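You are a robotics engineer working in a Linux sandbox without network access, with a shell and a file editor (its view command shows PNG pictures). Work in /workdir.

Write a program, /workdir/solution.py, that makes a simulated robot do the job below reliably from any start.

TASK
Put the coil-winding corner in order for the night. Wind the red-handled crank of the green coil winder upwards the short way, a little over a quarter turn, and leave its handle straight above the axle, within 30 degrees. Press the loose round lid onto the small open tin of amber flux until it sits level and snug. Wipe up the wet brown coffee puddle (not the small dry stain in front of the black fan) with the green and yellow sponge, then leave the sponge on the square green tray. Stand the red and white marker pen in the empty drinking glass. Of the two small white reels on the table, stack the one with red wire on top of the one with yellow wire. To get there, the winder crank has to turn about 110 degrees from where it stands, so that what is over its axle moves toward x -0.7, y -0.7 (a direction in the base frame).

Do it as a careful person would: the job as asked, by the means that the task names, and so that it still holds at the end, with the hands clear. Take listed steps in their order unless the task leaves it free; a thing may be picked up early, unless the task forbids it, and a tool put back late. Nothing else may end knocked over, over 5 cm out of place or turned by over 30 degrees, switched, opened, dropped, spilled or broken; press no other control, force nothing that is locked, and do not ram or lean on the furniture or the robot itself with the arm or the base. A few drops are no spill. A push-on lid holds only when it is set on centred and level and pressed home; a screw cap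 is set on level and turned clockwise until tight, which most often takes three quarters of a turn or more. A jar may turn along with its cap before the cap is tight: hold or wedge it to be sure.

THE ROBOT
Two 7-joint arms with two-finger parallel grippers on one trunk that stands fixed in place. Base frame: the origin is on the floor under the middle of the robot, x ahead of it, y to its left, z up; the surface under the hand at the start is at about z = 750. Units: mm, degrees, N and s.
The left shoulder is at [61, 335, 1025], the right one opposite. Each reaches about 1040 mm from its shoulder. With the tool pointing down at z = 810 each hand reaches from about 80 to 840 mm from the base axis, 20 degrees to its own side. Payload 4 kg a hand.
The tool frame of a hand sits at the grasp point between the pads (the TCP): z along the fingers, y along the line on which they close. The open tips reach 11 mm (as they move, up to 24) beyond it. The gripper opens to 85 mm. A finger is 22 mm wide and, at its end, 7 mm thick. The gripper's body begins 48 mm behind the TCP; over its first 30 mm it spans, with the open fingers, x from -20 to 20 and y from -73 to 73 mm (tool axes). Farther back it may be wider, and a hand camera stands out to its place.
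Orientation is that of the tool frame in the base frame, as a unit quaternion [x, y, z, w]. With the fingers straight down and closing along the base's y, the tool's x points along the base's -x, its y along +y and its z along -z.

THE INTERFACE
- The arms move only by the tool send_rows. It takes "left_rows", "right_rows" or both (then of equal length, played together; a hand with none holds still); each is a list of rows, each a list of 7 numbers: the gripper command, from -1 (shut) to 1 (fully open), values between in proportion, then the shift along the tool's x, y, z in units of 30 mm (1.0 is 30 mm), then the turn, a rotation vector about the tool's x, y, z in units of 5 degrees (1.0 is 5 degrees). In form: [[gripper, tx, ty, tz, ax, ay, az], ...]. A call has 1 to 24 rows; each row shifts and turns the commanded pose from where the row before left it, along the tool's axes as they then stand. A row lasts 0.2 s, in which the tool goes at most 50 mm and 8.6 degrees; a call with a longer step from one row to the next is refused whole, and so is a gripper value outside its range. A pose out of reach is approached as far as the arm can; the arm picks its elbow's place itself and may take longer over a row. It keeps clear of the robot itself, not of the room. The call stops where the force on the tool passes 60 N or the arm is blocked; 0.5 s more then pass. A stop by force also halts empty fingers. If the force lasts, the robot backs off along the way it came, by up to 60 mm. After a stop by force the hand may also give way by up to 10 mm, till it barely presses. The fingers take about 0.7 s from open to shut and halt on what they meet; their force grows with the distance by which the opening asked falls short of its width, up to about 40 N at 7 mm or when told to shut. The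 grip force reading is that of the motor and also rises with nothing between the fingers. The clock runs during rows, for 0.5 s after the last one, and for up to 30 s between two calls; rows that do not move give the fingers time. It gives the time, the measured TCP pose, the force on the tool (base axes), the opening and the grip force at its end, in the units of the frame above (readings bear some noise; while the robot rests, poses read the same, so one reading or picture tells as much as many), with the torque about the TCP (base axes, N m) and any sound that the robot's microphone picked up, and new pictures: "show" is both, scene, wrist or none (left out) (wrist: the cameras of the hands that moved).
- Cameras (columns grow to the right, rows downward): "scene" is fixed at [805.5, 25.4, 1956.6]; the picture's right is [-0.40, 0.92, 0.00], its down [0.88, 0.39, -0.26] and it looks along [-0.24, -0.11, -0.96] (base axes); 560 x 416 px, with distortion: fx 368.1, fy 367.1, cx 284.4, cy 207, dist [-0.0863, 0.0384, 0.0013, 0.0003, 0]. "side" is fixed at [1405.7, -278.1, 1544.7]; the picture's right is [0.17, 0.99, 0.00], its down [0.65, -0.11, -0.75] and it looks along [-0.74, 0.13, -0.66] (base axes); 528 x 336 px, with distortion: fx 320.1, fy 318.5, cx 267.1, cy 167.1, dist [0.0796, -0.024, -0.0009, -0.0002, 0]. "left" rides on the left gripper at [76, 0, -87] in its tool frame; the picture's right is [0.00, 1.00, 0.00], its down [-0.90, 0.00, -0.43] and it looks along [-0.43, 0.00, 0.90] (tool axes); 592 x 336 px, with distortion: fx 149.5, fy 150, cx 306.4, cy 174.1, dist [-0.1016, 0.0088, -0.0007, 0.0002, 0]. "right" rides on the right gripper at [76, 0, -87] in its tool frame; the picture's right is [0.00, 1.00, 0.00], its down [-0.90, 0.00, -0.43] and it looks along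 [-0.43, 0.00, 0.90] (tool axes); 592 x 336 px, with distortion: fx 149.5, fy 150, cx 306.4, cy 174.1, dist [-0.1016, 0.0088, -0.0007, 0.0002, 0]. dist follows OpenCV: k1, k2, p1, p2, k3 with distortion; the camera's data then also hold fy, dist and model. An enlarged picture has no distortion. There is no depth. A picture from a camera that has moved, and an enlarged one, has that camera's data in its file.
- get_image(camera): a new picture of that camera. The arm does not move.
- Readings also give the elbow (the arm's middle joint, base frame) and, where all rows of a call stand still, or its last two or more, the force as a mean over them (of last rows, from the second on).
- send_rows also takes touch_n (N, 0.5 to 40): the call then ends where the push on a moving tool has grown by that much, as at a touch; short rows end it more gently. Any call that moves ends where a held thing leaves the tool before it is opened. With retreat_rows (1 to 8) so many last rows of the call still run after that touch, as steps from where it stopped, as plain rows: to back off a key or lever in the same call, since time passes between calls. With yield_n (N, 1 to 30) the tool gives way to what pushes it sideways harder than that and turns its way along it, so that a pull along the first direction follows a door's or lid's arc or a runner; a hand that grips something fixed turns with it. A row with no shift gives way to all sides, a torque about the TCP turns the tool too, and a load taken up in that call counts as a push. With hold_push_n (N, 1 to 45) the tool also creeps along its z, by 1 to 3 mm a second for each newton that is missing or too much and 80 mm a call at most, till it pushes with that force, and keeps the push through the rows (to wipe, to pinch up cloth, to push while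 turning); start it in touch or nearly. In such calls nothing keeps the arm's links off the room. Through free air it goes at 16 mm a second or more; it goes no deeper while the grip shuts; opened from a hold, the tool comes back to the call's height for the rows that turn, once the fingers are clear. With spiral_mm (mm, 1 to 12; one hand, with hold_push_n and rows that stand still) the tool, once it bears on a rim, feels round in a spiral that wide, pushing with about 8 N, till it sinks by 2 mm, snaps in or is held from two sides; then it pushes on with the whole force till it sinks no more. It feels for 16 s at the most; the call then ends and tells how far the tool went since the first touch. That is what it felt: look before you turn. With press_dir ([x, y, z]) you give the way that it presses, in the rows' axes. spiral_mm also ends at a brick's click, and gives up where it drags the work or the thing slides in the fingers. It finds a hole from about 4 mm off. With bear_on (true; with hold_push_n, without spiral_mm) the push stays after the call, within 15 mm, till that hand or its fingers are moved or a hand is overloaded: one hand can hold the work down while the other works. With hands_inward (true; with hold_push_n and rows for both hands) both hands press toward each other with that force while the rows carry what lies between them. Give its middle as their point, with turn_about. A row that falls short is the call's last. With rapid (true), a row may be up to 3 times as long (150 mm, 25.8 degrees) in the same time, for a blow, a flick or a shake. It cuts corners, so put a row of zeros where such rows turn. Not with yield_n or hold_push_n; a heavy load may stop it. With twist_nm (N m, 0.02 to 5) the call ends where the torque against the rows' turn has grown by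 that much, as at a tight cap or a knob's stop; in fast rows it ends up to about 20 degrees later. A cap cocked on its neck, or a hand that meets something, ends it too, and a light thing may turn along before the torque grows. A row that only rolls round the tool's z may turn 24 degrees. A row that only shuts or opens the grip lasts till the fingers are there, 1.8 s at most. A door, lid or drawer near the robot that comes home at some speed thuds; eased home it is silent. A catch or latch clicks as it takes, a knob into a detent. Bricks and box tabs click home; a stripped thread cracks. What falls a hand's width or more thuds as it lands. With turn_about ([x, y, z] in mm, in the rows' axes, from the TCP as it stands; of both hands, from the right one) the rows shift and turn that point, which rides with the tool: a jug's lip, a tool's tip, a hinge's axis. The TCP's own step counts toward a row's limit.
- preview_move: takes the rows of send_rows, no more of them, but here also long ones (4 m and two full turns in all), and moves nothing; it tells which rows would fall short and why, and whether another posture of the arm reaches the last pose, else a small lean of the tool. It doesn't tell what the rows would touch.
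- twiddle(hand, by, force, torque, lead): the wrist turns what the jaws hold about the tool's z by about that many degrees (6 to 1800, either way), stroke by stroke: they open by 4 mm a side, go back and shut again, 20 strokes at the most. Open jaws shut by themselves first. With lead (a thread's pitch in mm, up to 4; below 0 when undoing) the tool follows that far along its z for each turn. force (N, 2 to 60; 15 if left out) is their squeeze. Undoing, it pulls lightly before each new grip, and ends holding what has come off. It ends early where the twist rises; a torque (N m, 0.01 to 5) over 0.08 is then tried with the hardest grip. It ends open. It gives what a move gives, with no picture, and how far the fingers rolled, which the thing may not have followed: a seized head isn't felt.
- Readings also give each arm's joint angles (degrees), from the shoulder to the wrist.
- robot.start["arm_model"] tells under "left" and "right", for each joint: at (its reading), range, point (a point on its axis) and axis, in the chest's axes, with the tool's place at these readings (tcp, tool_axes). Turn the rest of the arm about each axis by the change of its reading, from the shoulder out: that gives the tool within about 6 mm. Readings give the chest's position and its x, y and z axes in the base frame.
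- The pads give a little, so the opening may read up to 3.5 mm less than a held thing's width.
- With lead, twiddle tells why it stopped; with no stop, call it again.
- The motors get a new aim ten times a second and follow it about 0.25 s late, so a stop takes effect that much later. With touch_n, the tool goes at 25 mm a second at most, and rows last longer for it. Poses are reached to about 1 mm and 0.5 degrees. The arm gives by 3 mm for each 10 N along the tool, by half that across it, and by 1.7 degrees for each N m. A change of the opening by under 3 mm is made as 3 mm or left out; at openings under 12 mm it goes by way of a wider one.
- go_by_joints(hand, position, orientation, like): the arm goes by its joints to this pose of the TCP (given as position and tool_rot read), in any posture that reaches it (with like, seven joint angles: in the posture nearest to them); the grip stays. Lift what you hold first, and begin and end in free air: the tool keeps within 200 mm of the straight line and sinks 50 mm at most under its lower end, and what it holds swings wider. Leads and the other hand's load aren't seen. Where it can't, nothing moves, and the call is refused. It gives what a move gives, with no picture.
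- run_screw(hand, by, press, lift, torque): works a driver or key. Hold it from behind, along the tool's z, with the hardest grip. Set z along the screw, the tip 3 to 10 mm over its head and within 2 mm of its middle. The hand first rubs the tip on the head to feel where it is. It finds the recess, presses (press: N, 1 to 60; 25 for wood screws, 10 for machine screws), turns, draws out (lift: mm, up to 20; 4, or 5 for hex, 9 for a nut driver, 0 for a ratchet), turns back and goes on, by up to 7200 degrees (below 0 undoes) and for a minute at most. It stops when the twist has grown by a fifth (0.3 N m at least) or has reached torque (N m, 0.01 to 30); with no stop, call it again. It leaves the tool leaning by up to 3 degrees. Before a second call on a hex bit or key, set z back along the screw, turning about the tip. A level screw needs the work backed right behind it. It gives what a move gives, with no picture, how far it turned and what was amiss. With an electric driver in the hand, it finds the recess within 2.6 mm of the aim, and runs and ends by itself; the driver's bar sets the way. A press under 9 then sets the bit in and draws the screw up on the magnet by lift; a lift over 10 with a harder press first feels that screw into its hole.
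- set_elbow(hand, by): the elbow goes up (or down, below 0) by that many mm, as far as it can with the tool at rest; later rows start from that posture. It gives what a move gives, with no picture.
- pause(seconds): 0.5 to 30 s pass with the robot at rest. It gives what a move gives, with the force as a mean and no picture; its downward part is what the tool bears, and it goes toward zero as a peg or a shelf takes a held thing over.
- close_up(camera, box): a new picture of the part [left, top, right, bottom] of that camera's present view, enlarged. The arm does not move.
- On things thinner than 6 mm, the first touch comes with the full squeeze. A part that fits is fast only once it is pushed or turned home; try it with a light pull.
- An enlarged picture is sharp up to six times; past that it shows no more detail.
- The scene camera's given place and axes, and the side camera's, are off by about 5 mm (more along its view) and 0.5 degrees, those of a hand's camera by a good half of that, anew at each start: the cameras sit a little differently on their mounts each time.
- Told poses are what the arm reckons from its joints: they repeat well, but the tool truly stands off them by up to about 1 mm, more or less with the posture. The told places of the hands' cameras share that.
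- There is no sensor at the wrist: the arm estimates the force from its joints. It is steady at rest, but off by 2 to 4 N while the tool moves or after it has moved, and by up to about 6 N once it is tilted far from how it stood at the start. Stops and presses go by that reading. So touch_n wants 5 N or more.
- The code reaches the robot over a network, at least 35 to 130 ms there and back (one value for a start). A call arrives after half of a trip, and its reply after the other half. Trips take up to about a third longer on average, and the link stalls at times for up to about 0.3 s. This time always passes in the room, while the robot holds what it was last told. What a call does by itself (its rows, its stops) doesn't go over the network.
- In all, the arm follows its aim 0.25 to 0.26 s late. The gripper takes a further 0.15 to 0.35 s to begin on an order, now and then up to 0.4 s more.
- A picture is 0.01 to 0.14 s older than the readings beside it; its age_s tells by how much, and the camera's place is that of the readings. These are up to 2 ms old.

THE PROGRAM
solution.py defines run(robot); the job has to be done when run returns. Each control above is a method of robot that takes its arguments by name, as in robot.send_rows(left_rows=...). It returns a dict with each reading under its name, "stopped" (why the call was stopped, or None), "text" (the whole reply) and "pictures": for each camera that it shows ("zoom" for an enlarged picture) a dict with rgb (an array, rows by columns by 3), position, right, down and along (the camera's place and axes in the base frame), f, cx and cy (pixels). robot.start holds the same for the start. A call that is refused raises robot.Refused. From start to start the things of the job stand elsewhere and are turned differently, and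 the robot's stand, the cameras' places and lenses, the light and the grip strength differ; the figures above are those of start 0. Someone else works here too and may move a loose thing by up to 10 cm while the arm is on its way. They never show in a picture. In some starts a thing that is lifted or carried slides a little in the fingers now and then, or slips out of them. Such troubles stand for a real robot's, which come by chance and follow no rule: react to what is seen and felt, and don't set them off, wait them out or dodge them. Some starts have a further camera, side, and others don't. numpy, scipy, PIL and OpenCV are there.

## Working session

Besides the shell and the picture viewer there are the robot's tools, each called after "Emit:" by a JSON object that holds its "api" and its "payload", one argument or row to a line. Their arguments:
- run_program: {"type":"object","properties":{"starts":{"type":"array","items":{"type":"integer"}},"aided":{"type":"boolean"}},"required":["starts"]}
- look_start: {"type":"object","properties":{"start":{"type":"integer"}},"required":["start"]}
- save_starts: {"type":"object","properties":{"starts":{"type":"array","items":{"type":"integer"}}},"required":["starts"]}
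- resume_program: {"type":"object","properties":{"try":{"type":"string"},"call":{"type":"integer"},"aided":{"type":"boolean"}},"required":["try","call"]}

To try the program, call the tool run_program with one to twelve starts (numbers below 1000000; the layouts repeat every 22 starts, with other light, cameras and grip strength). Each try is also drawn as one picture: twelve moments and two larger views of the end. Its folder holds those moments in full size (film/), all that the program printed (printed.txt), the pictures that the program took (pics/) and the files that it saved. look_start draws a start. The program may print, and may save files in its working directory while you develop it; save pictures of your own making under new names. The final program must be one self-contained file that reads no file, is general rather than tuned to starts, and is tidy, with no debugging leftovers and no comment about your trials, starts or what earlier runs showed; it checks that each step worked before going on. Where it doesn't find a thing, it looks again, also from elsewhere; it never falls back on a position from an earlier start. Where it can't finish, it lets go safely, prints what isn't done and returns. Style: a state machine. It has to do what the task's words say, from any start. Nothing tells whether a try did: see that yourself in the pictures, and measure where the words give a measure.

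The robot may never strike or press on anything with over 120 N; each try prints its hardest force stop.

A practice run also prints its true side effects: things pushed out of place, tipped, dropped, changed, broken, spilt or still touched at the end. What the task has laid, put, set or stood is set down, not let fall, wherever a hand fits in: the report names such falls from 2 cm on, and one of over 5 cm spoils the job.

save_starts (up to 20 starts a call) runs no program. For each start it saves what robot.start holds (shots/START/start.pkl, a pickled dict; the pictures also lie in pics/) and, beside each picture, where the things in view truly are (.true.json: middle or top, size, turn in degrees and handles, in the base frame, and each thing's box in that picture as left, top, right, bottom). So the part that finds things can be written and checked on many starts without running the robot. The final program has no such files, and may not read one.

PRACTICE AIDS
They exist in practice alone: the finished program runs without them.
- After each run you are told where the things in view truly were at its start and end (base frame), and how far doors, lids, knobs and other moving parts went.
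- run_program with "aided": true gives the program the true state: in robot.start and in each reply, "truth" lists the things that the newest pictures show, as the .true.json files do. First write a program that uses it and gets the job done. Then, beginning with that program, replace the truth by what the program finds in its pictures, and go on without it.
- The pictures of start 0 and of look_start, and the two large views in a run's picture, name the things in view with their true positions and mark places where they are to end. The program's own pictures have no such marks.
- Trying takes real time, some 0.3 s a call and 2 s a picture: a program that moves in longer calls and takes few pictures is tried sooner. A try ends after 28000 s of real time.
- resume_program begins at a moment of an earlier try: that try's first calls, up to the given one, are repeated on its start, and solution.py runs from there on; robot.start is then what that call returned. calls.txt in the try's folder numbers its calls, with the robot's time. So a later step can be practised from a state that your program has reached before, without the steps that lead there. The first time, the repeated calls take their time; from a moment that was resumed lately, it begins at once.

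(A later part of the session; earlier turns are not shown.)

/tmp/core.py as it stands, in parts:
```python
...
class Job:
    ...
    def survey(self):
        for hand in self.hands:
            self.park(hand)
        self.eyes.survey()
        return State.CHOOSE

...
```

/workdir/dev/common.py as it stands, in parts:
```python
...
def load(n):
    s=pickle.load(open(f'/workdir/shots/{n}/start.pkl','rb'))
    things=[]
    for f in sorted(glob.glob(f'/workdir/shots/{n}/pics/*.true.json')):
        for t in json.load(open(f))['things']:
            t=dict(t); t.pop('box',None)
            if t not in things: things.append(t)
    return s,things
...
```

```bash
cd /workdir; cat src/40_plans.py
```

```text
# ---------------------------------------------------------------- plans

@dataclass
class Visit:
    """A working pose, with the ways (offsets from it, outward) for the empty and for the loaded hand."""
    hand: Hand
    goal: Pose
    load: Load
    empty_way: np.ndarray
    loaded_way: np.ndarray
    posture: np.ndarray
    cost: float

    def way_out(self, loaded):
        return [shifted(self.goal, offset) for offset in (self.loaded_way if loaded else self.empty_way)]

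    def way_in(self, loaded):
        return self.way_out(loaded)[::-1] + [self.goal]

    def short_of_goal(self, loaded, by):
        """The way in, ending this far before the goal or at its last corner."""
        *way, corner, _ = self.way_in(loaded)
        last_leg = corner.p - self.goal.p
        return way + [corner, shifted(self.goal, last_leg * min(1.0, by / np.linalg.norm(last_leg)))]


def tightness(gap):
    """The cost of a gap: none if it is wide, and rising steeply as it closes."""
    return np.where(gap > -1, (np.maximum(20 - gap, 0) / 11) ** 2 + np.maximum(5 - gap, 0) * 1.5, np.inf)


def filled_in(way, step=14.0):
    corners = np.vstack([np.zeros(3), way])
    return np.vstack([np.linspace(a, b, int(np.linalg.norm(b - a) / step) + 2) for a, b in zip(corners, corners[1:])])


def ways_out(R, rise, loaded, sideways):
    """Ways to leave a working pose, with their costs. Open fingers can only slide along the thing between them."""
    ways = [([rise * UP], 0.0 if loaded else 0.3)]
    if not loaded or sideways:
        ways.append(([-rise * R[:, 2]], 0.3 if loaded else 0.0))
    if sideways:
        along_pads = heading(R[:, 1]) + 90
        for angle in (range(0, 360, 45) if loaded else (0, 180)):
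            for length in (62, 105):
                out = length * level(along_pads + angle) + 7 * UP
                ways.append(([7 * UP, out, out + (rise - 7) * UP], length / 80))
    return [(np.array(way), cost) for way, cost in ways]


class Stop:
    """A place where a thing is taken or left: the poses that it may have there, and what is in the way."""

    def __init__(self, name, poses, hand_room, load_room, rise, sideways=False, opening=None):
        self.name, self.kind, self.poses = name, KINDS[name], poses
        self.hand_room, self.load_room = hand_room, load_room
        self.rise, self.sideways = rise, sideways
        self.opening = opening or self.kind.opening

    def rough_costs(self, hand, grip):
        """The tool poses for this grip, with costs that leave out the ways in and out."""
        goals = chained(self.poses, grip)
        costs = hand.linkage.best_postures([goals])[1]
        fit = np.isfinite(costs)
        if fit.any():
            costs[fit] += tightness(self.hand_room.hand_gap(among(goals, fit), self.opening))
        return goals, costs

    def best_visit(self, hand, grip, start=None):
        goals, costs = self.rough_costs(hand, grip)
        best = None
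        for i in costs.argsort():
            if not costs[i] < (best.cost if best else np.inf):
                break
            visit = self.visit(hand, among(goals, i), Load(self.name, inverted(grip)), start)
            if np.isfinite(visit.cost) and (best is None or visit.cost < best.cost):
                best = visit
        return best

    def visit(self, hand, goal, load, start):
        empty_way, empty_cost = self.best_way(hand, goal, None)
        loaded_way, loaded_cost = self.best_way(hand, goal, load)
        stations = [stacked([shifted(goal, offset)]) for offset in (empty_way[-1], 0, loaded_way[-1])]
        (posture,), (strain,) = hand.linkage.best_postures(stations)
        cost = strain + empty_cost + loaded_cost / 2 + hand.effort(posture, start)
        return Visit(hand, goal, load, empty_way, loaded_way, posture, cost)

    def corrected(self, visit, load):
        """The same visit, after a small change in where the thing lies or in how it is held."""
        goals = chained(self.poses, inverted(load.pose))
        nearest = np.einsum("nij,ij->n", goals.R, visit.goal.R).argmax()
        return replace(visit, goal=among(goals, nearest), load=load)

    def best_way(self, hand, goal, load):
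        ways = ways_out(goal.R, self.rise if load else 90.0, bool(load), self.sideways)
        ends = stacked([shifted(goal, way[-1]) for way, _ in ways])
        costs = hand.linkage.best_postures([ends])[1] / 4
        for i, (way, cost) in enumerate(ways):
            if np.isfinite(costs[i]):
                poses = Pose(goal.p + filled_in([*way, way[-1] + 90 * UP]), goal.R)
                gap = self.hand_room.hand_gap(poses, self.kind.width if load else self.opening).min()
                if load:
                    # A load may stand close to its neighbours; it only must not come closer still.
                    gaps = self.load_room.load_gap(poses, load)
                    gap = min(gap, gaps.min() + max(0.0, 8 - gaps[0]))
                costs[i] += cost + tightness(gap)
        return ways[costs.argmin()][0], costs.min()


def plan_transfer(hands, source, target, on_the_way=()):
    """Chooses the hand and the grip that suit both ends, and the stops between. Returns the visit that takes the thing."""
    options = []
    for hand in hands:
        for grip in source.kind.grips:
            bound = grip.cost + source.rough_costs(hand, grip.pose)[1].min()
            if np.isfinite(bound):
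                extra = sum(min(stop.rough_costs(hand, grip.pose)[1].min(), 15.0) for stop in on_the_way)
                options.append((bound + extra + target.rough_costs(hand, grip.pose)[1].min(), hand, grip, extra))
    best, best_cost = None, np.inf
    for bound, hand, grip, extra in sorted(options, key=lambda option: option[0]):
        if not bound < best_cost:
            break
        take = source.best_visit(hand, grip.pose)
        leave = take and target.best_visit(hand, grip.pose, take.posture)
        if leave:
            cost = grip.cost + extra + take.cost + leave.cost
            if cost < best_cost:
                best, best_cost = take, cost
    return best


def turned_alike(name, pose):
    """All poses in which the thing would lie there just the same."""
    turns = turn(2, np.array(KINDS[name].alike, float))
    return Pose(np.tile(pose.p, (len(turns), 1)), pose.R @ turns)


def source_stop(bench, name):
    room = bench.room(name)
    return Stop(name, turned_alike(name, bench.poses[name]), room, room, 24.0, sideways=True)


HOMES = {"lid": "tin", "sponge": "tray", "pen": "glass", "red reel": "yellow reel"}


def home_stop(bench, name):
    """Where the job wants this thing."""
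    home = HOMES[name]
    pose = bench.poses[home]
    load_room = bench.room(name, home)
    if name == "sponge":
        poses = turned_alike(home, shifted(pose, TRAY_FLOOR * UP))
        return Stop(name, poses, load_room, load_room, 45.0, opening=KINDS[name].release)
    if name == "pen":
        upright = Pose(np.array([-PEN_RADIUS, 0, GLASS_FLOOR + PEN_LENGTH / 2]), turn(1, 90.0))
        return Stop(name, chained(turned_alike(home, pose), upright), bench.room(name), load_room, 105.0, opening=KINDS[name].release)
    poses = turned_alike(home, shifted(pose, KINDS[home].height * UP))
    return Stop(name, poses, load_room, load_room, 22.0, sideways=name == "red reel")


def wiping_stops(bench):
    """The sponge on the far and on the near side of the wet places."""
    room, turns = bench.room("sponge"), turn(2, np.arange(0.0, 360.0, 30.0))
    rim = bench.wet[[bench.wet[:, 0].argmin(), bench.wet[:, 0].argmax()]] if len(bench.wet) else []
    return [Stop("sponge", Pose(np.tile(place, (len(turns), 1)), turns), room, room, 24.0, opening=46.0) for place in rim]


def free_stop(bench, name, near):
    """Places for setting a thing down for a while: well clear of all else, and between things that stand on the table."""
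    room = bench.room(name)
    known = np.array([pose.p for pose in bench.poses.values()] + [bench.last_seen[name].p])
    spots = np.array([at_height(a + k * (b - a), TABLE) for a, b in combinations(known, 2) for k in (0, 0.3, 0.5, 0.7, 1)])
    reach = np.hypot(*KINDS[name].points[:, :2].T).max()
    gaps = np.min([room.distance(spots + z * UP) for z in (15, 60, 110)], 0) - reach
    if len(bench.wet):
        gaps = np.minimum(gaps, np.linalg.norm(spots[:, None] - bench.wet, axis=-1).min(1) - reach)
    costs = np.maximum(45 - gaps, 0) / 10 + np.linalg.norm(spots - near, axis=1) / 200
    turns = turn(2, np.arange(0.0, 360.0, 30.0))
    poses = stacked([Pose(spot, R) for spot in spots[costs.argsort()[:6]] for R in turns])
    return Stop(name, poses, room, room, 24.0)


def handle_grip(bench, grip, crank):
    """The tool's pose when it holds the crank's handle at this angle; the hand keeps its attitude all the way."""
    return chained(bench.poses["winder"], shifted(grip, handle_place(crank)))


def crank_arc(bench, grip, step):
    """The way to the top, and a little beyond it, as the handle lags behind the fingers."""
    angles = np.linspace(bench.crank, -4.0 * np.sign(bench.crank), int(abs(bench.crank) / step) + 2)
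    return [handle_grip(bench, grip, angle) for angle in angles]


CRANK_OPENING = 45.0


def plan_crank(hands, bench):
    """Chooses the hand and its grip on the handle. Returns them with the posture to arrive in, or None."""
    room = Room(bench.room("winder").solids + [solid_at(bench.poses["winder"], s) for s in KINDS["winder"].solids],
                bench.clutter)
    options = []
    for yaw, pitch, roll in product((-90, 90), (0, 12, -12, 24, -24), range(-45, 46, 15)):
        R = turn(1, roll) @ attitude(yaw, pitch)
        grip = grip_at((0, 4, 0), R, 18, 11, (pitch / 15) ** 2 + (roll / 25) ** 2 + (yaw > 0))
        arc = crank_arc(bench, grip.pose, 25.0)
        way = [drawn_back(arc[0], 90)] + arc + [drawn_back(arc[-1], 70)]
        cost = grip.cost + tightness(room.hand_gap(stacked(way), CRANK_OPENING).min())
        for hand in hands:
            (posture,), (strain,) = hand.linkage.best_postures([stacked([pose]) for pose in way])
            options.append((cost + strain + hand.effort(posture), hand, grip.pose, posture))
    cost, *plan = min(options, key=lambda option: option[0])
    return plan if np.isfinite(cost) else None


Stroke = namedtuple("Stroke", "start end posture missed")


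def plan_stroke(hand, bench, wet):
    """The straight stroke of the held sponge, across its length, that best passes over the wet places, or None."""
    room, grip = bench.room("sponge"), inverted(hand.load.pose)
    middle = at_height(wet.mean(0), TABLE)
    across = np.arange(-120.0, 121.0, 8.0)
    best, best_worth = None, -np.inf
    for R in turn(2, np.arange(0.0, 360.0, 15.0)):
        x, y, _ = ((wet - middle) @ R).T
        if not np.isfinite(hand.easiest(stacked([chained(Pose(middle, R), grip)]))[1][0]):
            continue
        for lane in np.arange(-50.0, 51.0, 10.0):
            under = np.clip((45 - np.abs(x - lane)) / 12, 0, 1)
            if not under.any():
                continue
            spots = across[(across > y[under > 0].min() - 42) & (across < y[under > 0].max() + 42)]
            poses = chained(Pose(middle + lane * R[:, 0] + spots[:, None] * R[:, 1], R), grip)
            free = room.travel_gap(shifted(poses, 20 * UP), hand.width, None) > 8
            runs, count = ndimage.label(free & (room.load_gap(poses, hand.load) > 7))
            for run in (np.flatnonzero(runs == k + 1) for k in range(count)):
                rubbed = np.minimum(spots[run[-1]], y + 30) - np.maximum(spots[run[0]], y - 30)
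                wiped = under * np.clip(rubbed / 40, 0, 1)
                worth = 10 * wiped.mean() + 0.02 * np.min(45 - np.abs(x - lane)).clip(0, 25)
                if wiped.max() > 0.2 and worth > best_worth:
                    ends = [Pose(poses.p[i], poses.R) for i in (run[0], run[-1])]
                    stations = [stacked([pose]) for pose in (shifted(ends[0], 60 * UP), *ends)]
                    (posture,), (strain,) = hand.linkage.best_postures(stations)
                    worth -= 0.3 * strain + 0.6 * hand.effort(posture)
                    if worth > best_worth:
                        best, best_worth = Stroke(*ends, posture, wet[wiped < 0.8]), worth
    return best


CAMERA_MOUNT = np.array([76.0, 0.0, -87.0])
# Where a thing that is looked at may be, in the tool frame.
VIEW_SPOTS = np.array([(x, y, z) for z in (55, 90, 130, 180, 240)
                       for x, y in ((0, 0), (35, 0), (70, 0), (100, 0), (-40, 0), (-40, 110), (-40, -110))], float)
Vantage = namedtuple("Vantage", "hand pose posture")


def hidden_by_hand(eye, points, opening, load):
    """Which points (tool frame) the hand itself, or what it holds, hides from its camera at `eye`."""
    rays = points - eye
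    length = np.linalg.norm(rays, axis=-1, keepdims=True)
    rays = rays / length
    balls = hand_balls(opening)
    balls = balls[balls[:, 2] > -80]
    along = np.minimum(rays @ (balls[:, :3] - eye).T, length)
    off = np.linalg.norm(eye + along[..., None] * rays[..., None, :] - balls[:, :3], axis=-1)
    hidden = (off < balls[:, 3] + 1).any(-1)
    if load:
        steps = eye + np.minimum(np.arange(70.0, 260.0, 4.0), length)[..., None] * rays[..., None, :]
        for solid in KINDS[load.name].solids:
            hidden |= (solid_distance(solid_at(load.pose, solid), steps) < 2).any(-1)
    return hidden


def hidden_by(solids, eye, points):
    """Which points these solids hide from an eye (or from each of n eyes)."""
    rays = eye[..., None, :] - points
    rays /= np.linalg.norm(rays, axis=-1, keepdims=True)
    steps = points[:, None] + np.arange(6.0, 170.0, 5.0)[:, None] * rays[..., None, :]
    hidden = np.zeros(rays.shape[:-1], bool)
    for solid in solids:
        if np.linalg.norm(solid.centre - points.mean(0)) < np.linalg.norm(solid.half) + 250:
            hidden |= (solid_distance(solid, steps) < 1).any(-1)
    return hidden


def plan_view(hands, bench, name, points, attitudes=None):
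    """A pose from which a hand's camera has a close and free view of these points of a thing."""
    if attitudes is None:
        attitudes = np.array([attitude(yaw, pitch) for pitch in (0, 20, -20, 40) for yaw in range(0, 360, 30)])
    options = []
    for hand in hands:
        carried = [hand.load.name] if hand.load else []
        room, blinds = bench.room(*carried), bench.room(name, *carried).solids
        for spot in VIEW_SPOTS:
            poses = Pose(points.mean(0) - attitudes @ spot, attitudes)
            postures, costs = hand.easiest(poses)
            costs += (spot[2] / 35 if hand.load else abs(spot[2] - 90) / 80) + np.hypot(*spot[:2]) / 100 + 3 * (1 + attitudes[:, 2, 2])
            costs += tightness(room.travel_gap(poses, hand.width, hand.load) - (5 if hand.load else 15))
            options += [(costs[i], hand, among(poses, i), postures[i], blinds) for i in np.flatnonzero(np.isfinite(costs))]
    best, best_cost = None, np.inf
    for cost, hand, pose, posture, blinds in sorted(options, key=lambda option: option[0]):
        if cost >= best_cost:
            break
        hidden = hidden_by_hand(CAMERA_MOUNT, (points - pose.p) @ pose.R, hand.width, hand.load)
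        cost += 12 * np.mean(hidden | hidden_by(blinds, pose.p + pose.R @ CAMERA_MOUNT, points))
        if cost < best_cost:
            best, best_cost = Vantage(hand, pose, posture), cost
    if best is None:
        raise Setback(f"no camera gets a view of the {name}")
    return best
```

```bash
cd /workdir; cat src/60_job.py; cat dev/stub.py dev/build.py dev/common.py dev/data.py dev/truth.py
```

```text
# ---------------------------------------------------------------- the job

class State(Enum):
    SURVEY = auto()
    CHOOSE = auto()
    TURN_CRANK = auto()
    TAKE_LID = auto()
    SET_LID = auto()
    PRESS_LID = auto()
    TAKE_SPONGE = auto()
    WIPE = auto()
    LEAVE_SPONGE = auto()
    TAKE_PEN = auto()
    STAND_PEN = auto()
    TAKE_REEL = auto()
    STACK_REEL = auto()
    RECOVER = auto()
    REVIEW = auto()
    END = auto()


# The chores in their order, each with the state that begins it.
CHORES = {"wind the crank up": State.TURN_CRANK, "press the lid onto the tin": State.TAKE_LID,
          "wipe up the coffee": State.TAKE_SPONGE, "leave the sponge on the tray": State.TAKE_SPONGE,
          "stand the pen in the glass": State.TAKE_PEN, "stack the reels": State.TAKE_REEL}
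CRANK, LID, COFFEE, SPONGE, PEN, REELS = CHORES
TRIES = 6
SMALL_SHIFT = 8.0
SEATED_LID_TOP = TABLE + 25.0


class Job:
    """The state machine. Each state is a method that returns the next state or raises a Setback."""

    def __init__(self, robot):
        self.link = Link(robot)
        self.hands = [Hand(self.link, side) for side in ("left", "right")]
        self.bench = Bench([hand.linkage.shoulder for hand in self.hands])
        self.eyes = Eyes(self.link, self.hands, self.bench)
        self.hand = self.hands[0]
        self.way_back = []
        self.tries = dict.fromkeys(CHORES, 0)
        self.done = set()

    def run(self):
        state = State.SURVEY
        while state is not State.END:
            try:
                state = getattr(self, state.name.lower())()
            except Setback as setback:
                print(f"{state.name}: {setback}")
                state = {State.RECOVER: State.SURVEY, State.SURVEY: State.CHOOSE, State.REVIEW: State.END}.get(state, State.RECOVER)
        for chore in CHORES:
            if chore not in self.done:
                print(f"Not done: {chore}")

    # -- states

    def survey(self):
        for hand in self.hands:
            self.park(hand)
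        self.eyes.survey()
        return State.CHOOSE

    def choose(self):
        for chore, state in CHORES.items():
            if chore not in self.done and self.tries[chore] < TRIES:
                self.tries[chore] += 1
                return state
        return State.REVIEW

    def turn_crank(self):
        bench = self.bench
        self.inspect("winder")
        for _ in range(3):
            if abs(bench.crank) < 12:
                self.done.add(CRANK)
                return State.CHOOSE
            plan = plan_crank(self.hands, bench)
            if plan is None:
                raise Setback("no hand can get at the crank")
            hand, grip, posture = plan
            self.use(hand).set_opening(CRANK_OPENING)
            arc = crank_arc(bench, grip, 6.0)
            hand.travel([drawn_back(arc[0], 90)] + arc, posture, bench.room())
            if self.eyes.relocate("winder", hand) > SMALL_SHIFT:
                continue
            arc = crank_arc(bench, grip, 6.0)
            self.way_back = [drawn_back(arc[0], 90)]
            hand.move(drawn_back(arc[0], 32))
            if hand.feel(arc[0]):
                raise Setback("the fingers met something beside the crank's handle")
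            hand.set_opening(12.0)
            if not 13 < hand.width < 23:
                raise Setback("the crank's handle is not between the fingers")
            hand.play(arc[1:], touch_n=25.0)
            hand.set_opening(CRANK_OPENING)
            bench.crank = crank_angle(bench.poses["winder"], chained(hand.pose, inverted(grip)).p)
            self.way_back = [drawn_back(hand.pose, 70)]
            self.back_out()
            self.inspect("winder")
        raise Setback("the crank's handle is not above the axle")

    def take_lid(self):
        self.take("lid")
        return State.SET_LID

    def set_lid(self):
        hand, visit = self.hand, self.bring_home()
        hand.feel(shifted(visit.goal, 4 * UP))
        hand.feel(shifted(visit.goal, -12 * UP), force=21.0, step=0.8)
        log("lid", round(hand.pose.p[2] - visit.goal.p[2], 1), "snap" in self.link.readings["text"], hand.reading("contact_force"))
        self.let_go(visit)
        return State.PRESS_LID

    def press_lid(self):
        self.inspect("lid")
        self.done.add(LID)
        return State.CHOOSE

    def take_sponge(self):
        if not self.hand.load:
            self.take("sponge", wiping_stops(self.bench))
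        return State.LEAVE_SPONGE if COFFEE in self.done or self.tries[SPONGE] else State.WIPE

    def wipe(self):
        hand, bench = self.hand, self.bench
        for _ in range(3):
            self.go_and_see("puddle", bench.wet, [hand])
            wet = self.eyes.wet_places(hand)
            if not len(wet):
                self.done.add(COFFEE)
                return State.CHOOSE
            for _ in range(3):
                stroke = plan_stroke(hand, bench, wet)
                if stroke is None:
                    break
                self.rub(stroke)
                wet = stroke.missed
                if not len(wet):
                    break
        raise Setback("there is still coffee on the table")

    def leave_sponge(self):
        self.set_down(self.bring_home())
        self.inspect("sponge")
        self.done.add(SPONGE)
        return State.CHOOSE

    def take_pen(self):
        self.take("pen")
        return State.STAND_PEN

    def stand_pen(self):
        self.set_down(self.bring_home(), feel_from=14.0, feel_past=10.0)
        self.inspect("glass")
        self.done.add(PEN)
        return State.CHOOSE

    def take_reel(self):
        self.inspect("yellow reel")
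        self.inspect("red reel")
        self.take("red reel")
        return State.STACK_REEL

    def stack_reel(self):
        self.set_down(self.bring_home())
        self.inspect("red reel")
        self.done.add(REELS)
        return State.CHOOSE

    def recover(self):
        hand = self.hand
        if not hand.load:
            hand.set_opening(min(hand.width + 14, 85.0) if hand.reading("finger_force") > 2 else hand.opening)
        self.back_out()
        if hand.load:
            self.put_back()
        return State.SURVEY

    def review(self):
        for hand in self.hands:
            self.park(hand)
        self.eyes.survey()
        return State.END

    # -- what the states are made of

    def use(self, hand):
        """Makes this the working hand, with the other one out of its way."""
        if hand is not self.hand:
            self.park(self.hand)
            self.hand = hand
        return hand

    def park(self, hand):
        place = hand.linkage.shoulder + [360.0, 170.0 * np.sign(hand.linkage.shoulder[1]), 75.0]
        if np.linalg.norm(hand.pose.p - place) > 10:
            poses = Pose(np.tile(place, (24, 1)), attitude(np.arange(0.0, 360.0, 15.0)))
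            postures, costs = hand.easiest(poses)
            hand.travel([among(poses, costs.argmin())], postures[costs.argmin()], self.bench.room())

    def back_out(self):
        way, self.way_back = self.way_back, []
        if way:
            self.hand.move(*way, step=12.0, within=6.0)

    def go_and_see(self, name, points, hands, attitudes=None):
        vantage = plan_view(hands, self.bench, name, points, attitudes)
        self.use(vantage.hand).travel([vantage.pose], vantage.posture, self.bench.room())
        return vantage.hand

    def inspect(self, name, hands=None, attitudes=None):
        """Takes a close look at a thing."""
        for _ in range(3):
            hand = self.go_and_see(name, self.bench.landmarks(name), hands or self.hands, attitudes)
            if self.eyes.relocate(name, hand) < 30:
                return

    def take(self, name, on_the_way=()):
        """Picks a thing up, with the hand and the grip that also suit the place where it belongs."""
        bench, kind = self.bench, KINDS[name]
        for _ in range(5):
            visit = plan_transfer(self.hands, source_stop(bench, name), home_stop(bench, name), on_the_way)
            if visit is None:
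                raise Setback(f"no hand can get at the {name}")
            hand = self.use(visit.hand)
            hand.set_opening(kind.opening)
            hand.travel(visit.way_in(False), visit.posture, bench.room())
            if self.eyes.relocate(name, hand) > SMALL_SHIFT:
                continue
            visit = source_stop(bench, name).corrected(visit, visit.load)
            self.way_back = visit.way_out(False)
            hand.move(*visit.short_of_goal(False, 38.0), step=15.0)
            if self.eyes.relocate(name, hand) <= SMALL_SHIFT:
                break
            self.back_out()
        else:
            raise Setback(f"the {name} does not stay put")
        visit = source_stop(bench, name).corrected(visit, visit.load)
        hand.move(visit.short_of_goal(False, 34.0)[-1], within=1.0)
        if hand.feel(visit.goal) and not hand.is_at(visit.goal, 4.0):
            raise Setback(f"the fingers met something beside the {name}")
        hand.set_opening(kind.squeeze)
        if not kind.held_at(hand.width, hand.reading("finger_force")):
            raise Setback(f"the {name} is not between the fingers")
        bench.last_seen[name] = bench.poses.pop(name)
        hand.load = visit.load
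        if name == "sponge":
            hand.load = Load(name, shifted(visit.load.pose, 6 * UP))
        self.way_back = visit.way_out(True)
        self.back_out()
        self.eyes.look_in_hand(hand)

    def bring_home(self):
        """Carries the load to the start of its way into its place, which it looks at first."""
        hand, bench, name = self.hand, self.bench, self.hand.load.name
        for _ in range(5):
            visit = home_stop(bench, name).best_visit(hand, inverted(hand.load.pose))
            if visit is None:
                raise Setback(f"the {hand.side} hand cannot get at the {HOMES[name]}")
            self.go_and_see(HOMES[name], bench.landmarks(HOMES[name]), [hand], visit.goal.R[None])
            if self.eyes.relocate(HOMES[name], hand) > SMALL_SHIFT:
                continue
            visit = home_stop(bench, name).corrected(visit, hand.load)
            hand.travel(visit.way_in(True), visit.posture, bench.room())
            self.eyes.look_in_hand(hand)
            if self.eyes.relocate(HOMES[name], hand) <= SMALL_SHIFT:
                visit = home_stop(bench, name).corrected(visit, hand.load)
                self.way_back = visit.way_out(True)
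                hand.move(*visit.short_of_goal(True, 14.0), step=12.0, within=1.0)
                return visit
        raise Setback(f"the {HOMES[name]} does not stay put")

    def set_down(self, visit, feel_from=4.0, feel_past=4.0):
        hand = self.hand
        if not hand.feel(shifted(visit.goal, feel_from * UP)):
            hand.feel(shifted(visit.goal, -feel_past * UP), force=5.0, step=1.0)
        log("set", visit.load.name, round(hand.pose.p[2] - visit.goal.p[2], 1), hand.reading("contact_force"))
        self.let_go(visit)

    def let_go(self, visit):
        hand = self.hand
        load, hand.load = hand.load, None
        self.bench.poses[load.name] = chained(hand.pose, load.pose)
        hand.set_opening(KINDS[load.name].release)
        if load.name == "sponge":
            # The tray's wall leaves the fingers little room; above it they can let the sponge spring back fully.
            hand.move(shifted(hand.pose, 8 * UP))
            hand.set_opening(85.0)
        self.way_back = [shifted(hand.pose, offset) for offset in visit.empty_way]
        self.back_out()

    def put_back(self):
        """Sets the load down on a free part of the table."""
        hand = self.hand
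        visit = free_stop(self.bench, hand.load.name, hand.pose.p).best_visit(hand, inverted(hand.load.pose))
        if visit is None:
            raise Setback(f"there is no place for the {hand.load.name}")
        hand.travel(visit.way_in(True), visit.posture, self.bench.room())
        hand.move(*visit.short_of_goal(True, 14.0), step=12.0)
        self.set_down(visit)

    def rub(self, stroke):
        """Wipes there and back, with the sponge pressed lightly onto the table."""
        hand = self.hand
        hand.travel([shifted(stroke.start, 35 * UP), stroke.start, stroke.end], stroke.posture, self.bench.room())
        self.way_back = [shifted(stroke.start, 45 * UP)]
        hand.move(shifted(stroke.start, 8 * UP), step=12.0)
        touched = hand.feel(shifted(stroke.start, -8 * UP), force=5.0, step=1.0)
        sink = (hand.pose.p[2] - stroke.start.p[2]) * UP
        log("rub", touched, sink[2].round(1), hand.reading("contact_force"), round(apart(stroke.start.p, stroke.end.p)), len(stroke.missed))
        hand.play(hand.path([shifted(stroke.end, sink)], 10.0))
        log("   ", hand.reading("contact_force"))
        hand.play(hand.path([shifted(stroke.start, sink)], 10.0))
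        self.back_out()
        self.eyes.look_in_hand(hand)


def run(robot):
    Job(robot).run()


# ---- truth stub
import sys, pickle, time
sys.path.insert(0, '/workdir/dev')
import truth as _T, xp as _xp
_C = sys.modules.get(__name__) or __import__('types').SimpleNamespace(**globals())


class Eyes:
    def __init__(s, link, hands, bench):
        global _C
        _C = __import__('types').SimpleNamespace(**globals())
        s.link, s.hands, s.bench, s.k = link, hands, bench, 0
        st = link.robot.start
        best = min(range(22), key=lambda n: s.diff(_T.layout(_C, n), st['truth']))
        s.true = _T.layout(_C, best); log('layout', best)
        bench.crank = s.true.pop('crank'); bench.poses = dict(s.true); w = s.true['winder']
        bench.clutter = _T.BoxClutter(_C, w); s.wiped = 0
        c = w.p + w.R @ [-260, -156, 0]
        bench.wet = np.array([c + r * level(a) for r in (12, 25, 38) for a in range(0, 360, 30)])
        s.dump('start', 'all', None, dict(st))

    def diff(s, L, T):
        P, _ = _T.poses_from(_C, T)
        return sum(apart(P[k].p, L[k].p) for k in P if k != 'crank')

    def dump(s, tag, cam, pic, reply):
        s.k += 1
        state = {k: v for k, v in s.link.readings.items() if k not in ('pictures', 'truth', 'text', 'arm_model')}
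        loads = {h.side: h.load and (h.load.name, h.load.pose.p, h.load.pose.R) for h in s.hands}
        pickle.dump(dict(pic=pic or reply['pictures'], truth=reply.get('truth'), cam=cam, state=state, loads=loads, crank=s.bench.crank,
                         poses={k: tuple(v) for k, v in s.true.items()}), open(f'z{s.k:03d}_{tag}.pkl', 'wb'))

    def note(s, reply):
        T = reply.get('truth') or []
        P, reels = _T.poses_from(_C, T)
        s.raw = T
        if 'crank' in P: s.crank = P.pop('crank')
        held = [h.load.name for h in s.hands if h.load]
        for r in reels:
            y = s.true['yellow reel']
            if r.p[2] > 753: k = 'red reel'
            elif 'red reel' in held: k = 'yellow reel' if len(reels) > 1 or apart(r.p, y.p) < 110 else 'red reel'
            else: k = min(('red reel', 'yellow reel'), key=lambda k: np.linalg.norm(s.true[k].p - r.p))
            P[k] = r
        for k, v in P.items():
            if k not in held and k in s.bench.poses and apart(v.p, s.true[k].p) > 4 and apart(v.p, s.bench.poses[k].p) > 4:
                log(f"  MOVED {k} by {np.round(v.p - s.bench.poses[k].p)} t={s.link.readings['t']} hands", [round(np.linalg.norm(h.pose.p - s.bench.poses[k].p)) for h in s.hands])
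            s.true[k] = v
        return P

    def zoom(s, cam, P, half, tag):
        if cam in ('left', 'right'):
            h = s.hands[cam == 'right'].pose
            p = dict(position=h.p + h.R @ [76, 0, -87], right=h.R @ [0, 1, 0], down=h.R @ [-.9026, 0, -.4305], along=h.R @ [-.4305, 0, .9026])
            p.update({k: s.link.robot.start['pictures'][cam][k] for k in ('f', 'fy', 'cx', 'cy', 'dist')})
        else: p = s.link.robot.start['pictures'][cam]
        hh, w = s.link.robot.start['pictures'][cam]['rgb'].shape[:2]
        u, v = _xp.proj(p, P); b = min(hh / 2, half * p['f'] / ((P - p['position']) @ p['along'])); a = b * w / hh
        u, v = np.clip(u, a, w - a), np.clip(v, b, hh - b)
        r = s.link.call('close_up', camera=cam, box=[int(max(0, u - a)), int(max(0, v - b)), int(u + a), int(v + b)])
        seen = s.note(r); s.dump(tag, cam, r['pictures']['zoom'], r)
        return seen

    def survey(s):
        for cam in ('left', 'right'):
            r = s.link.call('get_image', camera=cam); s.note(r); s.dump('survey', cam, r['pictures'][cam], r)
        p = s.link.robot.start['pictures']['scene']; hh, w = p['rgb'].shape[:2]
        G = np.array([(x, y, 750) for x in range(200, 1000, 40) for y in range(-1100, 1100, 40) if min(np.hypot(x - 60, y - 335), np.hypot(x - 60, y + 335)) < 900])
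        u, v = _xp.proj(p, G)
        for a in np.linspace(0, 0.64, 3):
            for b in np.linspace(0, 0.64, 3):
                if ((u > (a + .02) * w) & (u < (a + .34) * w) & (v > (b + .02) * hh) & (v < (b + .34) * hh)).sum() > 3:
                    r = s.link.call('close_up', camera='scene', box=[int(a * w), int(b * hh), int((a + .36) * w), int((b + .36) * hh)])
                    s.note(r); s.dump('survey', 'scene', r['pictures']['zoom'], r)
        for k in s.true:
            if not any(h.load and h.load.name == k for h in s.hands): s.bench.poses[k] = s.true[k]

    def relocate(s, name, hand):
        c = s.bench.landmarks(name).mean(0); tag = name.replace(' ', '')
        if WIDE: s.zoom(hand.side, c, 150, tag + '_wide')
        seen = s.zoom(hand.side, c, 55 if name not in ('pen', 'tray', 'sponge', 'winder') else 85, tag)
        if name not in seen: seen = s.zoom(hand.side, c, 250, tag + '_wide')
        old, new = s.bench.poses[name], s.true[name]
        s.bench.poses[name] = new
        if name == 'winder': s.bench.crank = s.crank
        return apart(old.p, new.p)

    def look_in_hand(s, hand):
        name = hand.load.name; pose = chained(hand.pose, hand.load.pose); c = pose.p + pose.R @ KINDS[name].solids[0].centre
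        s.zoom(hand.side, c, 50 if name in ('lid', 'red reel') else 80, name.replace(' ', '') + '_held')
        n = {'lid': 'flux tin lid', 'pen': 'marker pen', 'red reel': 'wire reel', 'sponge': 'sponge'}[name]
        ts = [t for t in s.raw if t['name'] == n]
        if not ts: log('  held thing not in truth'); return
        t = min(ts, key=lambda t: np.linalg.norm(t['centre'] - c)); d = (t['centre'] - c) @ hand.pose.R
        if np.linalg.norm(d) > 1.8 or t.get('tilt', 0): log(f'  held {name} off {np.round(d, 1)} tilt {t.get("tilt")} w={hand.width} t={s.link.readings["t"]}')
        if np.linalg.norm(d) > 1.5: hand.load = Load(name, shifted(hand.load.pose, d))

    def wet_places(s, hand):
        s.zoom(hand.side, s.bench.wet.mean(0), 100, 'puddle'); s.wiped += 1
        return s.bench.wet if s.wiped == 1 else s.bench.wet[:0]


WIDE = True
_swing = Hand.change_posture
def _cp(self, *a):
    t = self.link.readings['t']; _swing(self, *a); log(f'  swing {self.side} {self.link.readings["t"] - t:.0f}s')
Hand.change_posture = _cp
_choose = Job.choose
def _ch(self):
    r = _choose(self); log(f'[{self.link.readings["t"]:.0f}] {r.name}'); return r
Job.choose = _ch

def log(*a): print(*a, file=open('log.txt', 'a'))
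_call = Link.call
def _c(self, control, **k):
    r = _call(self, control, **k)
    heard = [l for l in r['text'].split('\n') if 'heard' in l]
    if heard or (r.get('stopped') and 'as much as was asked' not in r['stopped']): log('   !', r.get('t'), heard, (r.get('stopped') or '')[:90])
    return r
Link.call = _c
import glob,sys
def parts(upto='99'): return ''.join(open(f).read() for f in sorted(glob.glob('/workdir/src/*.py')) if f.split('/')[-1][:2]<=upto)
def core(upto='99'):
    import types; m=types.ModuleType('core'); sys.modules['core']=m; open('/tmp/core.py','w').write(parts(upto)); exec(compile(parts(upto),'/tmp/core.py','exec'),m.__dict__); return m
if __name__=='__main__':
    s=parts(sys.argv[2] if len(sys.argv)>2 else '99')
    if len(sys.argv)>1: s+='\n\n'+open(sys.argv[1]).read()
    open('/workdir/solution.py','w').write(s)
import pickle, json, numpy as np, cv2, glob, os
def load(n):
    s=pickle.load(open(f'/workdir/shots/{n}/start.pkl','rb'))
    things=[]
    for f in sorted(glob.glob(f'/workdir/shots/{n}/pics/*.true.json')):
        for t in json.load(open(f))['things']:
            t=dict(t); t.pop('box',None)
            if t not in things: things.append(t)
    return s,things
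def save(name,rgb):
    cv2.imwrite(f'/workdir/view/{name}.png',cv2.cvtColor(np.ascontiguousarray(rgb),cv2.COLOR_RGB2BGR))
def sheet(ims,cols,labels=None):
    h=max(i.shape[0] for i in ims); w=max(i.shape[1] for i in ims)
    rows=(len(ims)+cols-1)//cols
    out=np.zeros((rows*h,cols*w,3),np.uint8)
    for k,i in enumerate(ims):
        if i.ndim==2: i=np.dstack([i]*3)
        r,c=divmod(k,cols); out[r*h:r*h+i.shape[0],c*w:c*w+i.shape[1]]=i
        if labels is not None:
            cv2.putText(out,str(labels[k]),(c*w+4,r*h+16),cv2.FONT_HERSHEY_SIMPLEX,0.5,(0,0,0),3)
            cv2.putText(out,str(labels[k]),(c*w+4,r*h+16),cv2.FONT_HERSHEY_SIMPLEX,0.5,(255,255,0),1)
    return out
from common import *
from xp import proj
def recs(pattern='*',tags=None):
    for d in sorted(glob.glob('/workdir/runs/'+pattern)):
        for f in sorted(glob.glob(d+'/z[0-9][0-9][0-9]_*.pkl')):
            tag=os.path.basename(f)[5:-4]
            if tag=='start' or (tags and tag not in tags): continue
            z=pickle.load(open(f,'rb')); z['tag']=tag; z['id']=os.path.basename(d).replace('_start','s')+'/'+os.path.basename(f)[1:4]; z['run']=d
            yield z
"""bench from the truth"""
from lay import *
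import build
RED={0:0,1:1,2:0,3:1}
class BoxClutter:
    def __init__(s,C,w):
        B=C.block
        s.C=C; s.solids=[C.solid_at(w,b) for b in (B((-10,-335,0),(100,-205,34)),B((38,-335,0),(80,-205,158)),B((-22,-510,0),(110,-400,88)),B((-80,-600,0),(110,-550,52)),B((172,62,0),(228,118,85)),B((-90,-575,0),(-70,-340,8)))]
    def distance(s,P): return np.min([s.C.solid_distance(b,P) for b in s.solids],0)
def poses_from(C,T,old=None):
    P={}; reels=[]
    for t in T:
        n=t['name']; c=t['centre']
        if n=='winder crank':
            v=-np.array(t['axis']); P['winder']=C.standing(t['pivot'],C.heading(v)-90); P['crank']=180-t['now']
        elif n=='wire reel':
            if not any(np.linalg.norm(np.array(c)-r.p-[0,0,18])<3 for r in reels): reels.append(C.standing(c,0,c[2]-18))
        elif n=='sponge':
            k=np.array(t['corners'])[:,:2]; e=max((k[0]-k[1],k[1]-k[2]),key=np.linalg.norm); P['sponge']=C.standing(c,C.heading(e),c[2]-16)
        else:
            m={'flux tin':'tin','flux tin lid':'lid','pin tray':'tray','marker pen':'pen','rinsing glass':'glass'}.get(n)
            if m: P[m]=C.standing(c,t['yaw'],t['foot_top_z'][0])
    return P,reels
def layout(C,n):
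    T=load(n%22)[1]+(load(n%22+22)[1] if n%22<18 else [])
    P,reels=poses_from(C,T[::-1]); assert len(reels)==2,(n,reels)
    w=P['winder']; reels.sort(key=lambda r:(r.p-w.p)@w.R[:,1]); P['red reel'],P['yellow reel']=reels
    if 'lid' not in P: P['lid']=C.standing(w.p+w.R@[-280,-330,0])
    return P
def make_bench(C,n):
    P=layout(C,n); b=C.Bench([[60,335,0],[60,-335,0]]); b.crank=P.pop('crank'); b.poses=P; b.clutter=BoxClutter(C,P['winder']); return b
class FakeRobot:
    def __init__(s,st): s.start=st
```

View /workdir/start0/pics/000_scene.png

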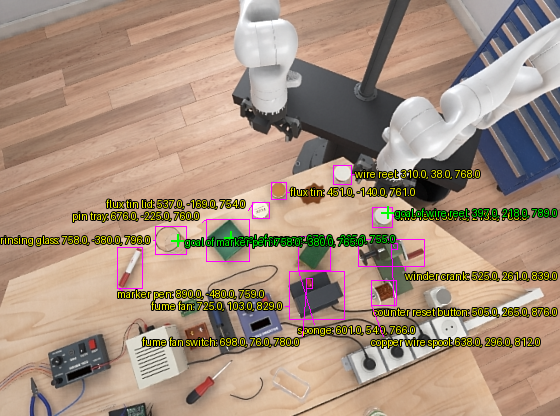

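```bash
cd /workdir; cat dev/xp.py | head -30; cat dev/zs.py dev/lay.py dev/rect.py; ls runs/009_start5 | head -80; python3 -c "
import pickle,glob
z=pickle.load(open(sorted(glob.glob('/workdir/runs/009_start5/z*survey.pkl'))[4],'rb'))
print({k:(v if k!='rgb' else v.shape) for k,v in z['pic'].items()}); print(z['truth'][:3]); print(z['state'].keys())
s=pickle.load(open('/workdir/shots/5/start.pkl','rb'))
for c,p in s['pictures'].items(): print(c,{k:(v if k!='rgb' else v.shape) for k,v in p.items()})
"
```

```text
"""experiment helpers"""
import numpy as np, cv2, pickle
from scipy.spatial.transform import Rotation as Rot
DOWN=np.diag([-1.,1.,-1.])
def rz(a): return Rot.from_euler('z',a,degrees=True).as_matrix()
def att(spin,tilt=0,toward=0):
    t=np.radians(tilt)*np.array([np.sin(np.radians(toward)),-np.cos(np.radians(toward)),0])
    return Rot.from_rotvec(t).as_matrix()@rz(spin)@DOWN
def split(R):
    z=R[:,2]; h=np.hypot(z[0],z[1]); a=np.arctan2(h,-z[2])
    t=np.array([z[1],-z[0],0])*(a/h if h>1e-9 else 0)
    M=Rot.from_rotvec(-t).as_matrix()@R@DOWN
    return t,np.degrees(np.arctan2(M[1,0],M[0,0]))
def wrap(a): return (a+180)%360-180
class Hand:
    def __init__(s,robot,name,st): s.r=robot; s.n=name; s.st=st; s.g=1.0
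    def get(s,k): return s.st['r'][f'{s.n}_{k}']
    @property
    def p(s): return np.array(s.get('position'))
    @property
    def R(s): return Rot.from_quat(s.get('tool_rot')).as_matrix()
    def send(s,rows,**kw):
        for i in range(0,len(rows),24):
            r=s.r.send_rows(**{s.n+'_rows':[[float(x) for x in w] for w in rows[i:i+24]]},**kw); s.st['r']=r
            if r['stopped']: print('   stopped:',r['stopped']); break
        return r
    def rows(s,poses):
        p,R=s.p,s.R; out=[]
        for q,Q in poses:
            out.append([s.g,*(R.T@(q-p)/30),*(Rot.from_matrix(R.T@Q).as_rotvec(degrees=True)/5)]); p,R=q,Q
import sys
from common import *
d=sorted(glob.glob('/workdir/runs/*'))[-1] if sys.argv[1]=='-' else glob.glob('/workdir/runs/'+sys.argv[1]+'*')[0]
fs=sorted(glob.glob(d+'/z*.pkl'))
if len(sys.argv)>3: fs=[f for f in fs if any(k in os.path.basename(f) for k in sys.argv[3:])]
sc=float(os.environ.get('S',0.6))
save('z',sheet([cv2.resize(pickle.load(open(f,'rb'))['pic']['rgb'],None,fx=sc,fy=sc,interpolation=cv2.INTER_AREA) for f in fs],int(sys.argv[2]),[os.path.basename(f)[:-4] for f in fs]))
from common import *
def bench(T):
    c=[t for t in T if t['name']=='winder crank'][0]
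    o=np.array(c['pivot'][:2]); v=-np.array(c['axis'][:2]); v/=np.linalg.norm(v); u=np.array([v[1],-v[0]])
    return o,u,v
def proj(p,P):
    d=np.array(P)-p['position']; x,y,z=d@p['right'],d@p['down'],d@p['along']; x/=z;y/=z
    k1,k2=p['dist'][:2]; r2=x*x+y*y;k=1+k1*r2+k2*r2*r2
    return p['cx']+p['f']*x*k,p['cy']+p['fy']*y*k
if __name__=='__main__':
    img=np.full((700,1350,3),255,np.uint8)
    col={'wire reel':(255,0,0),'flux tin':(255,150,0),'flux tin lid':(0,0,0),'rinsing glass':(0,150,255),'sponge':(150,150,0),'pin tray':(0,160,0),'marker pen':(200,0,200)}
    def px(a,b): return (int(b+1050),int(a+400))
    for n in range(40):
        s,T=load(n); o,u,v=bench(T)
        for t in T:
            c=np.array(t['centre'][:2])-o; a,b=c@u,c@v
            if t['name'] in col:
                x,y=proj(s['pictures']['scene'],t['centre'])
                if not(15<x<545 and 15<y<400): print('outside scene',n,t['name'],round(x),round(y))
                if n>=22: continue
                if t['name']=='marker pen':
                    e=np.array([np.cos(np.radians(t['yaw'])),np.sin(np.radians(t['yaw']))])*67
                    cv2.line(img,px(a-e@u,b-e@v),px(a+e@u,b+e@v),col[t['name']],2)
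                else: cv2.circle(img,px(a,b),int(t.get('size',[60])[0]/2),col[t['name']],1)
                cv2.putText(img,str(n),px(a+4,b-6),0,0.4,col[t['name']])
            elif 'size' in t:
                cv2.rectangle(img,px(a-t['size'][1]/2,b-t['size'][0]/2),px(a+t['size'][1]/2,b+t['size'][0]/2),(90,90,90),1)
            else: cv2.circle(img,px(a,b),3,(90,90,90),-1)
    cv2.line(img,px(0,-90),px(0,40),(0,0,0),3); cv2.line(img,px(50,45),px(50,95),(200,0,0),8)
    save('lay',img)
from common import *
from xp import proj, Rot
def rect(pic,O,a,b,ra,rb,sc=2.0,grid=20):
    A,B=np.meshgrid(np.arange(ra[0],ra[1],1/sc),np.arange(rb[0],rb[1],1/sc))
    P=O+A[...,None]*a+B[...,None]*b
    u,v=proj(pic,P); im=cv2.remap(pic['rgb'],u.astype(np.float32),v.astype(np.float32),cv2.INTER_CUBIC)
    im=(255*(im/255.)**0.6).astype(np.uint8); g=im.copy()
    for x in range(int(np.ceil(ra[0]/grid)*grid),int(ra[1]),grid):
        X=int((x-ra[0])*sc); cv2.line(g,(X,0),(X,9999),(0,0,255),1); cv2.putText(im,str(x),(X-10,im.shape[0]-4),0,0.33,(255,0,0))
    for y in range(int(np.ceil(rb[0]/grid)*grid),int(rb[1]),grid):
        Y=int((y-rb[0])*sc); cv2.line(g,(0,Y),(9999,Y),(0,0,255),1); cv2.putText(im,str(y),(0,Y+3),0,0.33,(255,0,0))
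    return cv2.addWeighted(im,0.8,g,0.2,0)
def Z(run,k): return pickle.load(open(glob.glob(f'/workdir/runs/{run}*/z{k:02d}*.pkl')[0],'rb'))
if __name__=='__main__':
    ims=[]
    for k in (1,2,3,4):
        z=Z('004',k); s=z['state']; p=np.array(s['right_position']); R=Rot.from_quat(s['right_tool_rot']).as_matrix()
        ims.append(rect(z['pic'],p,R[:,0] if k==1 else R[:,1],R[:,2],(-100,110),(-240,40)))
        print(R.T@(z['pic']['position']-p))
    save('z',sheet(ims,4))
    o=np.array([590,280,0.]);X,Y,Zz=np.eye(3)
    ims=[rect(Z('004',5)['pic'],o+Zz*845,X,Y,(-60,170),(-130,110),2.3),rect(Z('004',5)['pic'],o+Zz*760,X,Y,(-60,170),(-130,110),2.3),rect(Z('004',6)['pic'],o+Zz*760,X,Y,(-60,170),(-130,110),2.3),
      rect(Z('004',7)['pic'],o+Zz*750,Y,Zz,(-130,110),(-10,150),2.3),rect(Z('004',9)['pic'],o+Zz*750+Y*20,X,Zz,(-60,170),(-10,150),2.3),rect(Z('004',9)['pic'],o+Zz*750+Y*42,X,Zz,(-60,170),(-10,150),2.3)]
    save('z2',sheet(ims,3))
calls.txt
film
film.png
log.txt
pics
printed.txt
solution.py
z001_start.pkl
z002_survey.pkl
z003_survey.pkl
z004_survey.pkl
z005_survey.pkl
z006_survey.pkl
z007_winder_wide.pkl
z008_winder.pkl
z009_winder_wide.pkl
z010_winder.pkl
z011_winder_wide.pkl
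z012_winder.pkl
z013_lid_wide.pkl
z014_lid.pkl
z015_lid_wide.pkl
z016_lid.pkl
z017_lid_held.pkl
z018_survey.pkl
z019_survey.pkl
z020_survey.pkl
z021_survey.pkl
z022_survey.pkl
z023_lid_wide.pkl
z024_lid.pkl
z025_lid_wide.pkl
z026_lid.pkl
z027_lid_held.pkl
z028_tin_wide.pkl
z029_tin.pkl
z030_lid_held.pkl
z031_tin_wide.pkl
z032_tin.pkl
z033_lid_wide.pkl
z034_lid.pkl
z035_sponge_wide.pkl
z036_sponge.pkl
z037_sponge_wide.pkl
z038_sponge.pkl
z039_sponge_held.pkl
z040_puddle.pkl
z041_sponge_held.pkl
z042_sponge_held.pkl
z043_sponge_held.pkl
z044_puddle.pkl
z045_tray_wide.pkl
z046_tray.pkl
z047_sponge_held.pkl
z048_tray_wide.pkl
z049_tray.pkl
z050_sponge_wide.pkl
z051_sponge.pkl
z052_pen_wide.pkl
z053_pen.pkl
z054_pen_wide.pkl
z055_pen.pkl
z056_pen_held.pkl
z057_glass_wide.pkl
z058_glass.pkl
z059_pen_held.pkl
z060_glass_wide.pkl
z061_glass.pkl
z062_glass_wide.pkl
z063_glass.pkl
z064_yellowreel_wide.pkl
z065_yellowreel.pkl
z066_redreel_wide.pkl
z067_redreel.pkl
z068_redreel_wide.pkl
z069_redreel.pkl
z070_redreel_wide.pkl
z071_redreel.pkl
z072_survey.pkl
z073_survey.pkl
{'position': array([ 813.7, -507.4, 1914.2]), 'right': array([0.074 , 0.9973, 0.    ]), 'down': array([ 0.9189, -0.0682, -0.3886]), 'along': array([-0.3875,  0.0288, -0.9214]), 'f': 1048.4, 'cx': 670.7, 'cy': 86.0, 'age_s': 0.104, 'rgb': (414, 560, 3)}
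[{'name': 'winder crank', 'centre': [606.0, -187.0, 839.0], 'handles': [[640.0, -100.0, 827.0]], 'moves': 'turns', 'axis': [0.0, -1.0, 0.0], 'pivot': [590.0, -170.0, 845.0], 'now': 70.0, 'shut_open': [0.0, 360.0]}, {'name': 'flux tin', 'centre': [438.0, -500.0, 761.0], 'size': [54.0, 54.0, 22.0], 'yaw': 41.0, 'tilt': 0, 'foot_top_z': [750.0, 772.0]}, {'name': 'sponge', 'centre': [490.0, -392.0, 766.0], 'corners': [[538.0, -416.0, 767.0], [494.0, -338.0, 779.0], [442.0, -368.0, 753.0], [486.0, -446.0, 753.0]], 'top_z': 782.0}]
dict_keys(['stopped', 't', 'left_position', 'left_tool_rot', 'left_contact_force', 'left_moment', 'left_grip_width', 'left_finger_force', 'left_joint angles', 'left_elbow', 'right_position', 'right_tool_rot', 'right_contact_force', 'right_moment', 'right_grip_width', 'right_finger_force', 'right_joint angles', 'right_elbow', "right joints allow a turn about the tool's z of", 'chest position', 'chest axes'])
scene {'position': array([ 813.7, -507.4, 1914.2]), 'right': array([0.074 , 0.9973, 0.    ]), 'down': array([ 0.9189, -0.0682, -0.3886]), 'along': array([-0.3875,  0.0288, -0.9214]), 'f': 354.8, 'cx': 284.4, 'cy': 207.0, 'fy': 353.8, 'dist': array([-0.0863,  0.0384,  0.0013,  0.0003,  0.    ]), 'model': 'radial', 'age_s': 0.102, 'rgb': (416, 560, 3)}
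right {'position': array([ 347.3, -462.3, 1233.8]), 'right': array([-8.e-04,  1.e+00, -9.e-04]), 'down': array([0.9027, 0.0011, 0.4302]), 'along': array([ 4.302e-01, -6.000e-04, -9.027e-01]), 'f': 149.5, 'cx': 306.4, 'cy': 174.1, 'fy': 150.0, 'dist': array([-0.1016,  0.0088, -0.0007,  0.0002,  0.    ]), 'model': 'radial', 'age_s': 0.039, 'rgb': (336, 592, 3)}
left {'position': array([ 379.3,  -58.7, 1226.8]), 'right': array([-0.002 ,  1.    ,  0.0012]), 'down': array([0.9032, 0.0013, 0.4293]), 'along': array([ 0.4293,  0.0019, -0.9032]), 'f': 149.5, 'cx': 306.4, 'cy': 174.1, 'fy': 150.0, 'dist': array([-0.1016,  0.0088, -0.0007,  0.0002,  0.    ]), 'model': 'radial', 'age_s': 0.044, 'rgb': (336, 592, 3)}
side {'position': array([  983.5, -1498.1,  1731. ]), 'right': array([0.8485, 0.5292, 0.    ]), 'down': array([ 0.3261, -0.523 , -0.7875]), 'along': array([-0.4167,  0.6682, -0.6163]), 'f': 429.2, 'cx': 267.1, 'cy': 167.1, 'fy': 427.0, 'dist': array([ 0.0796, -0.024 , -0.0009, -0.0002,  0.    ]), 'model': 'radial', 'age_s': 0.072, 'rgb': (336, 528, 3)}
```

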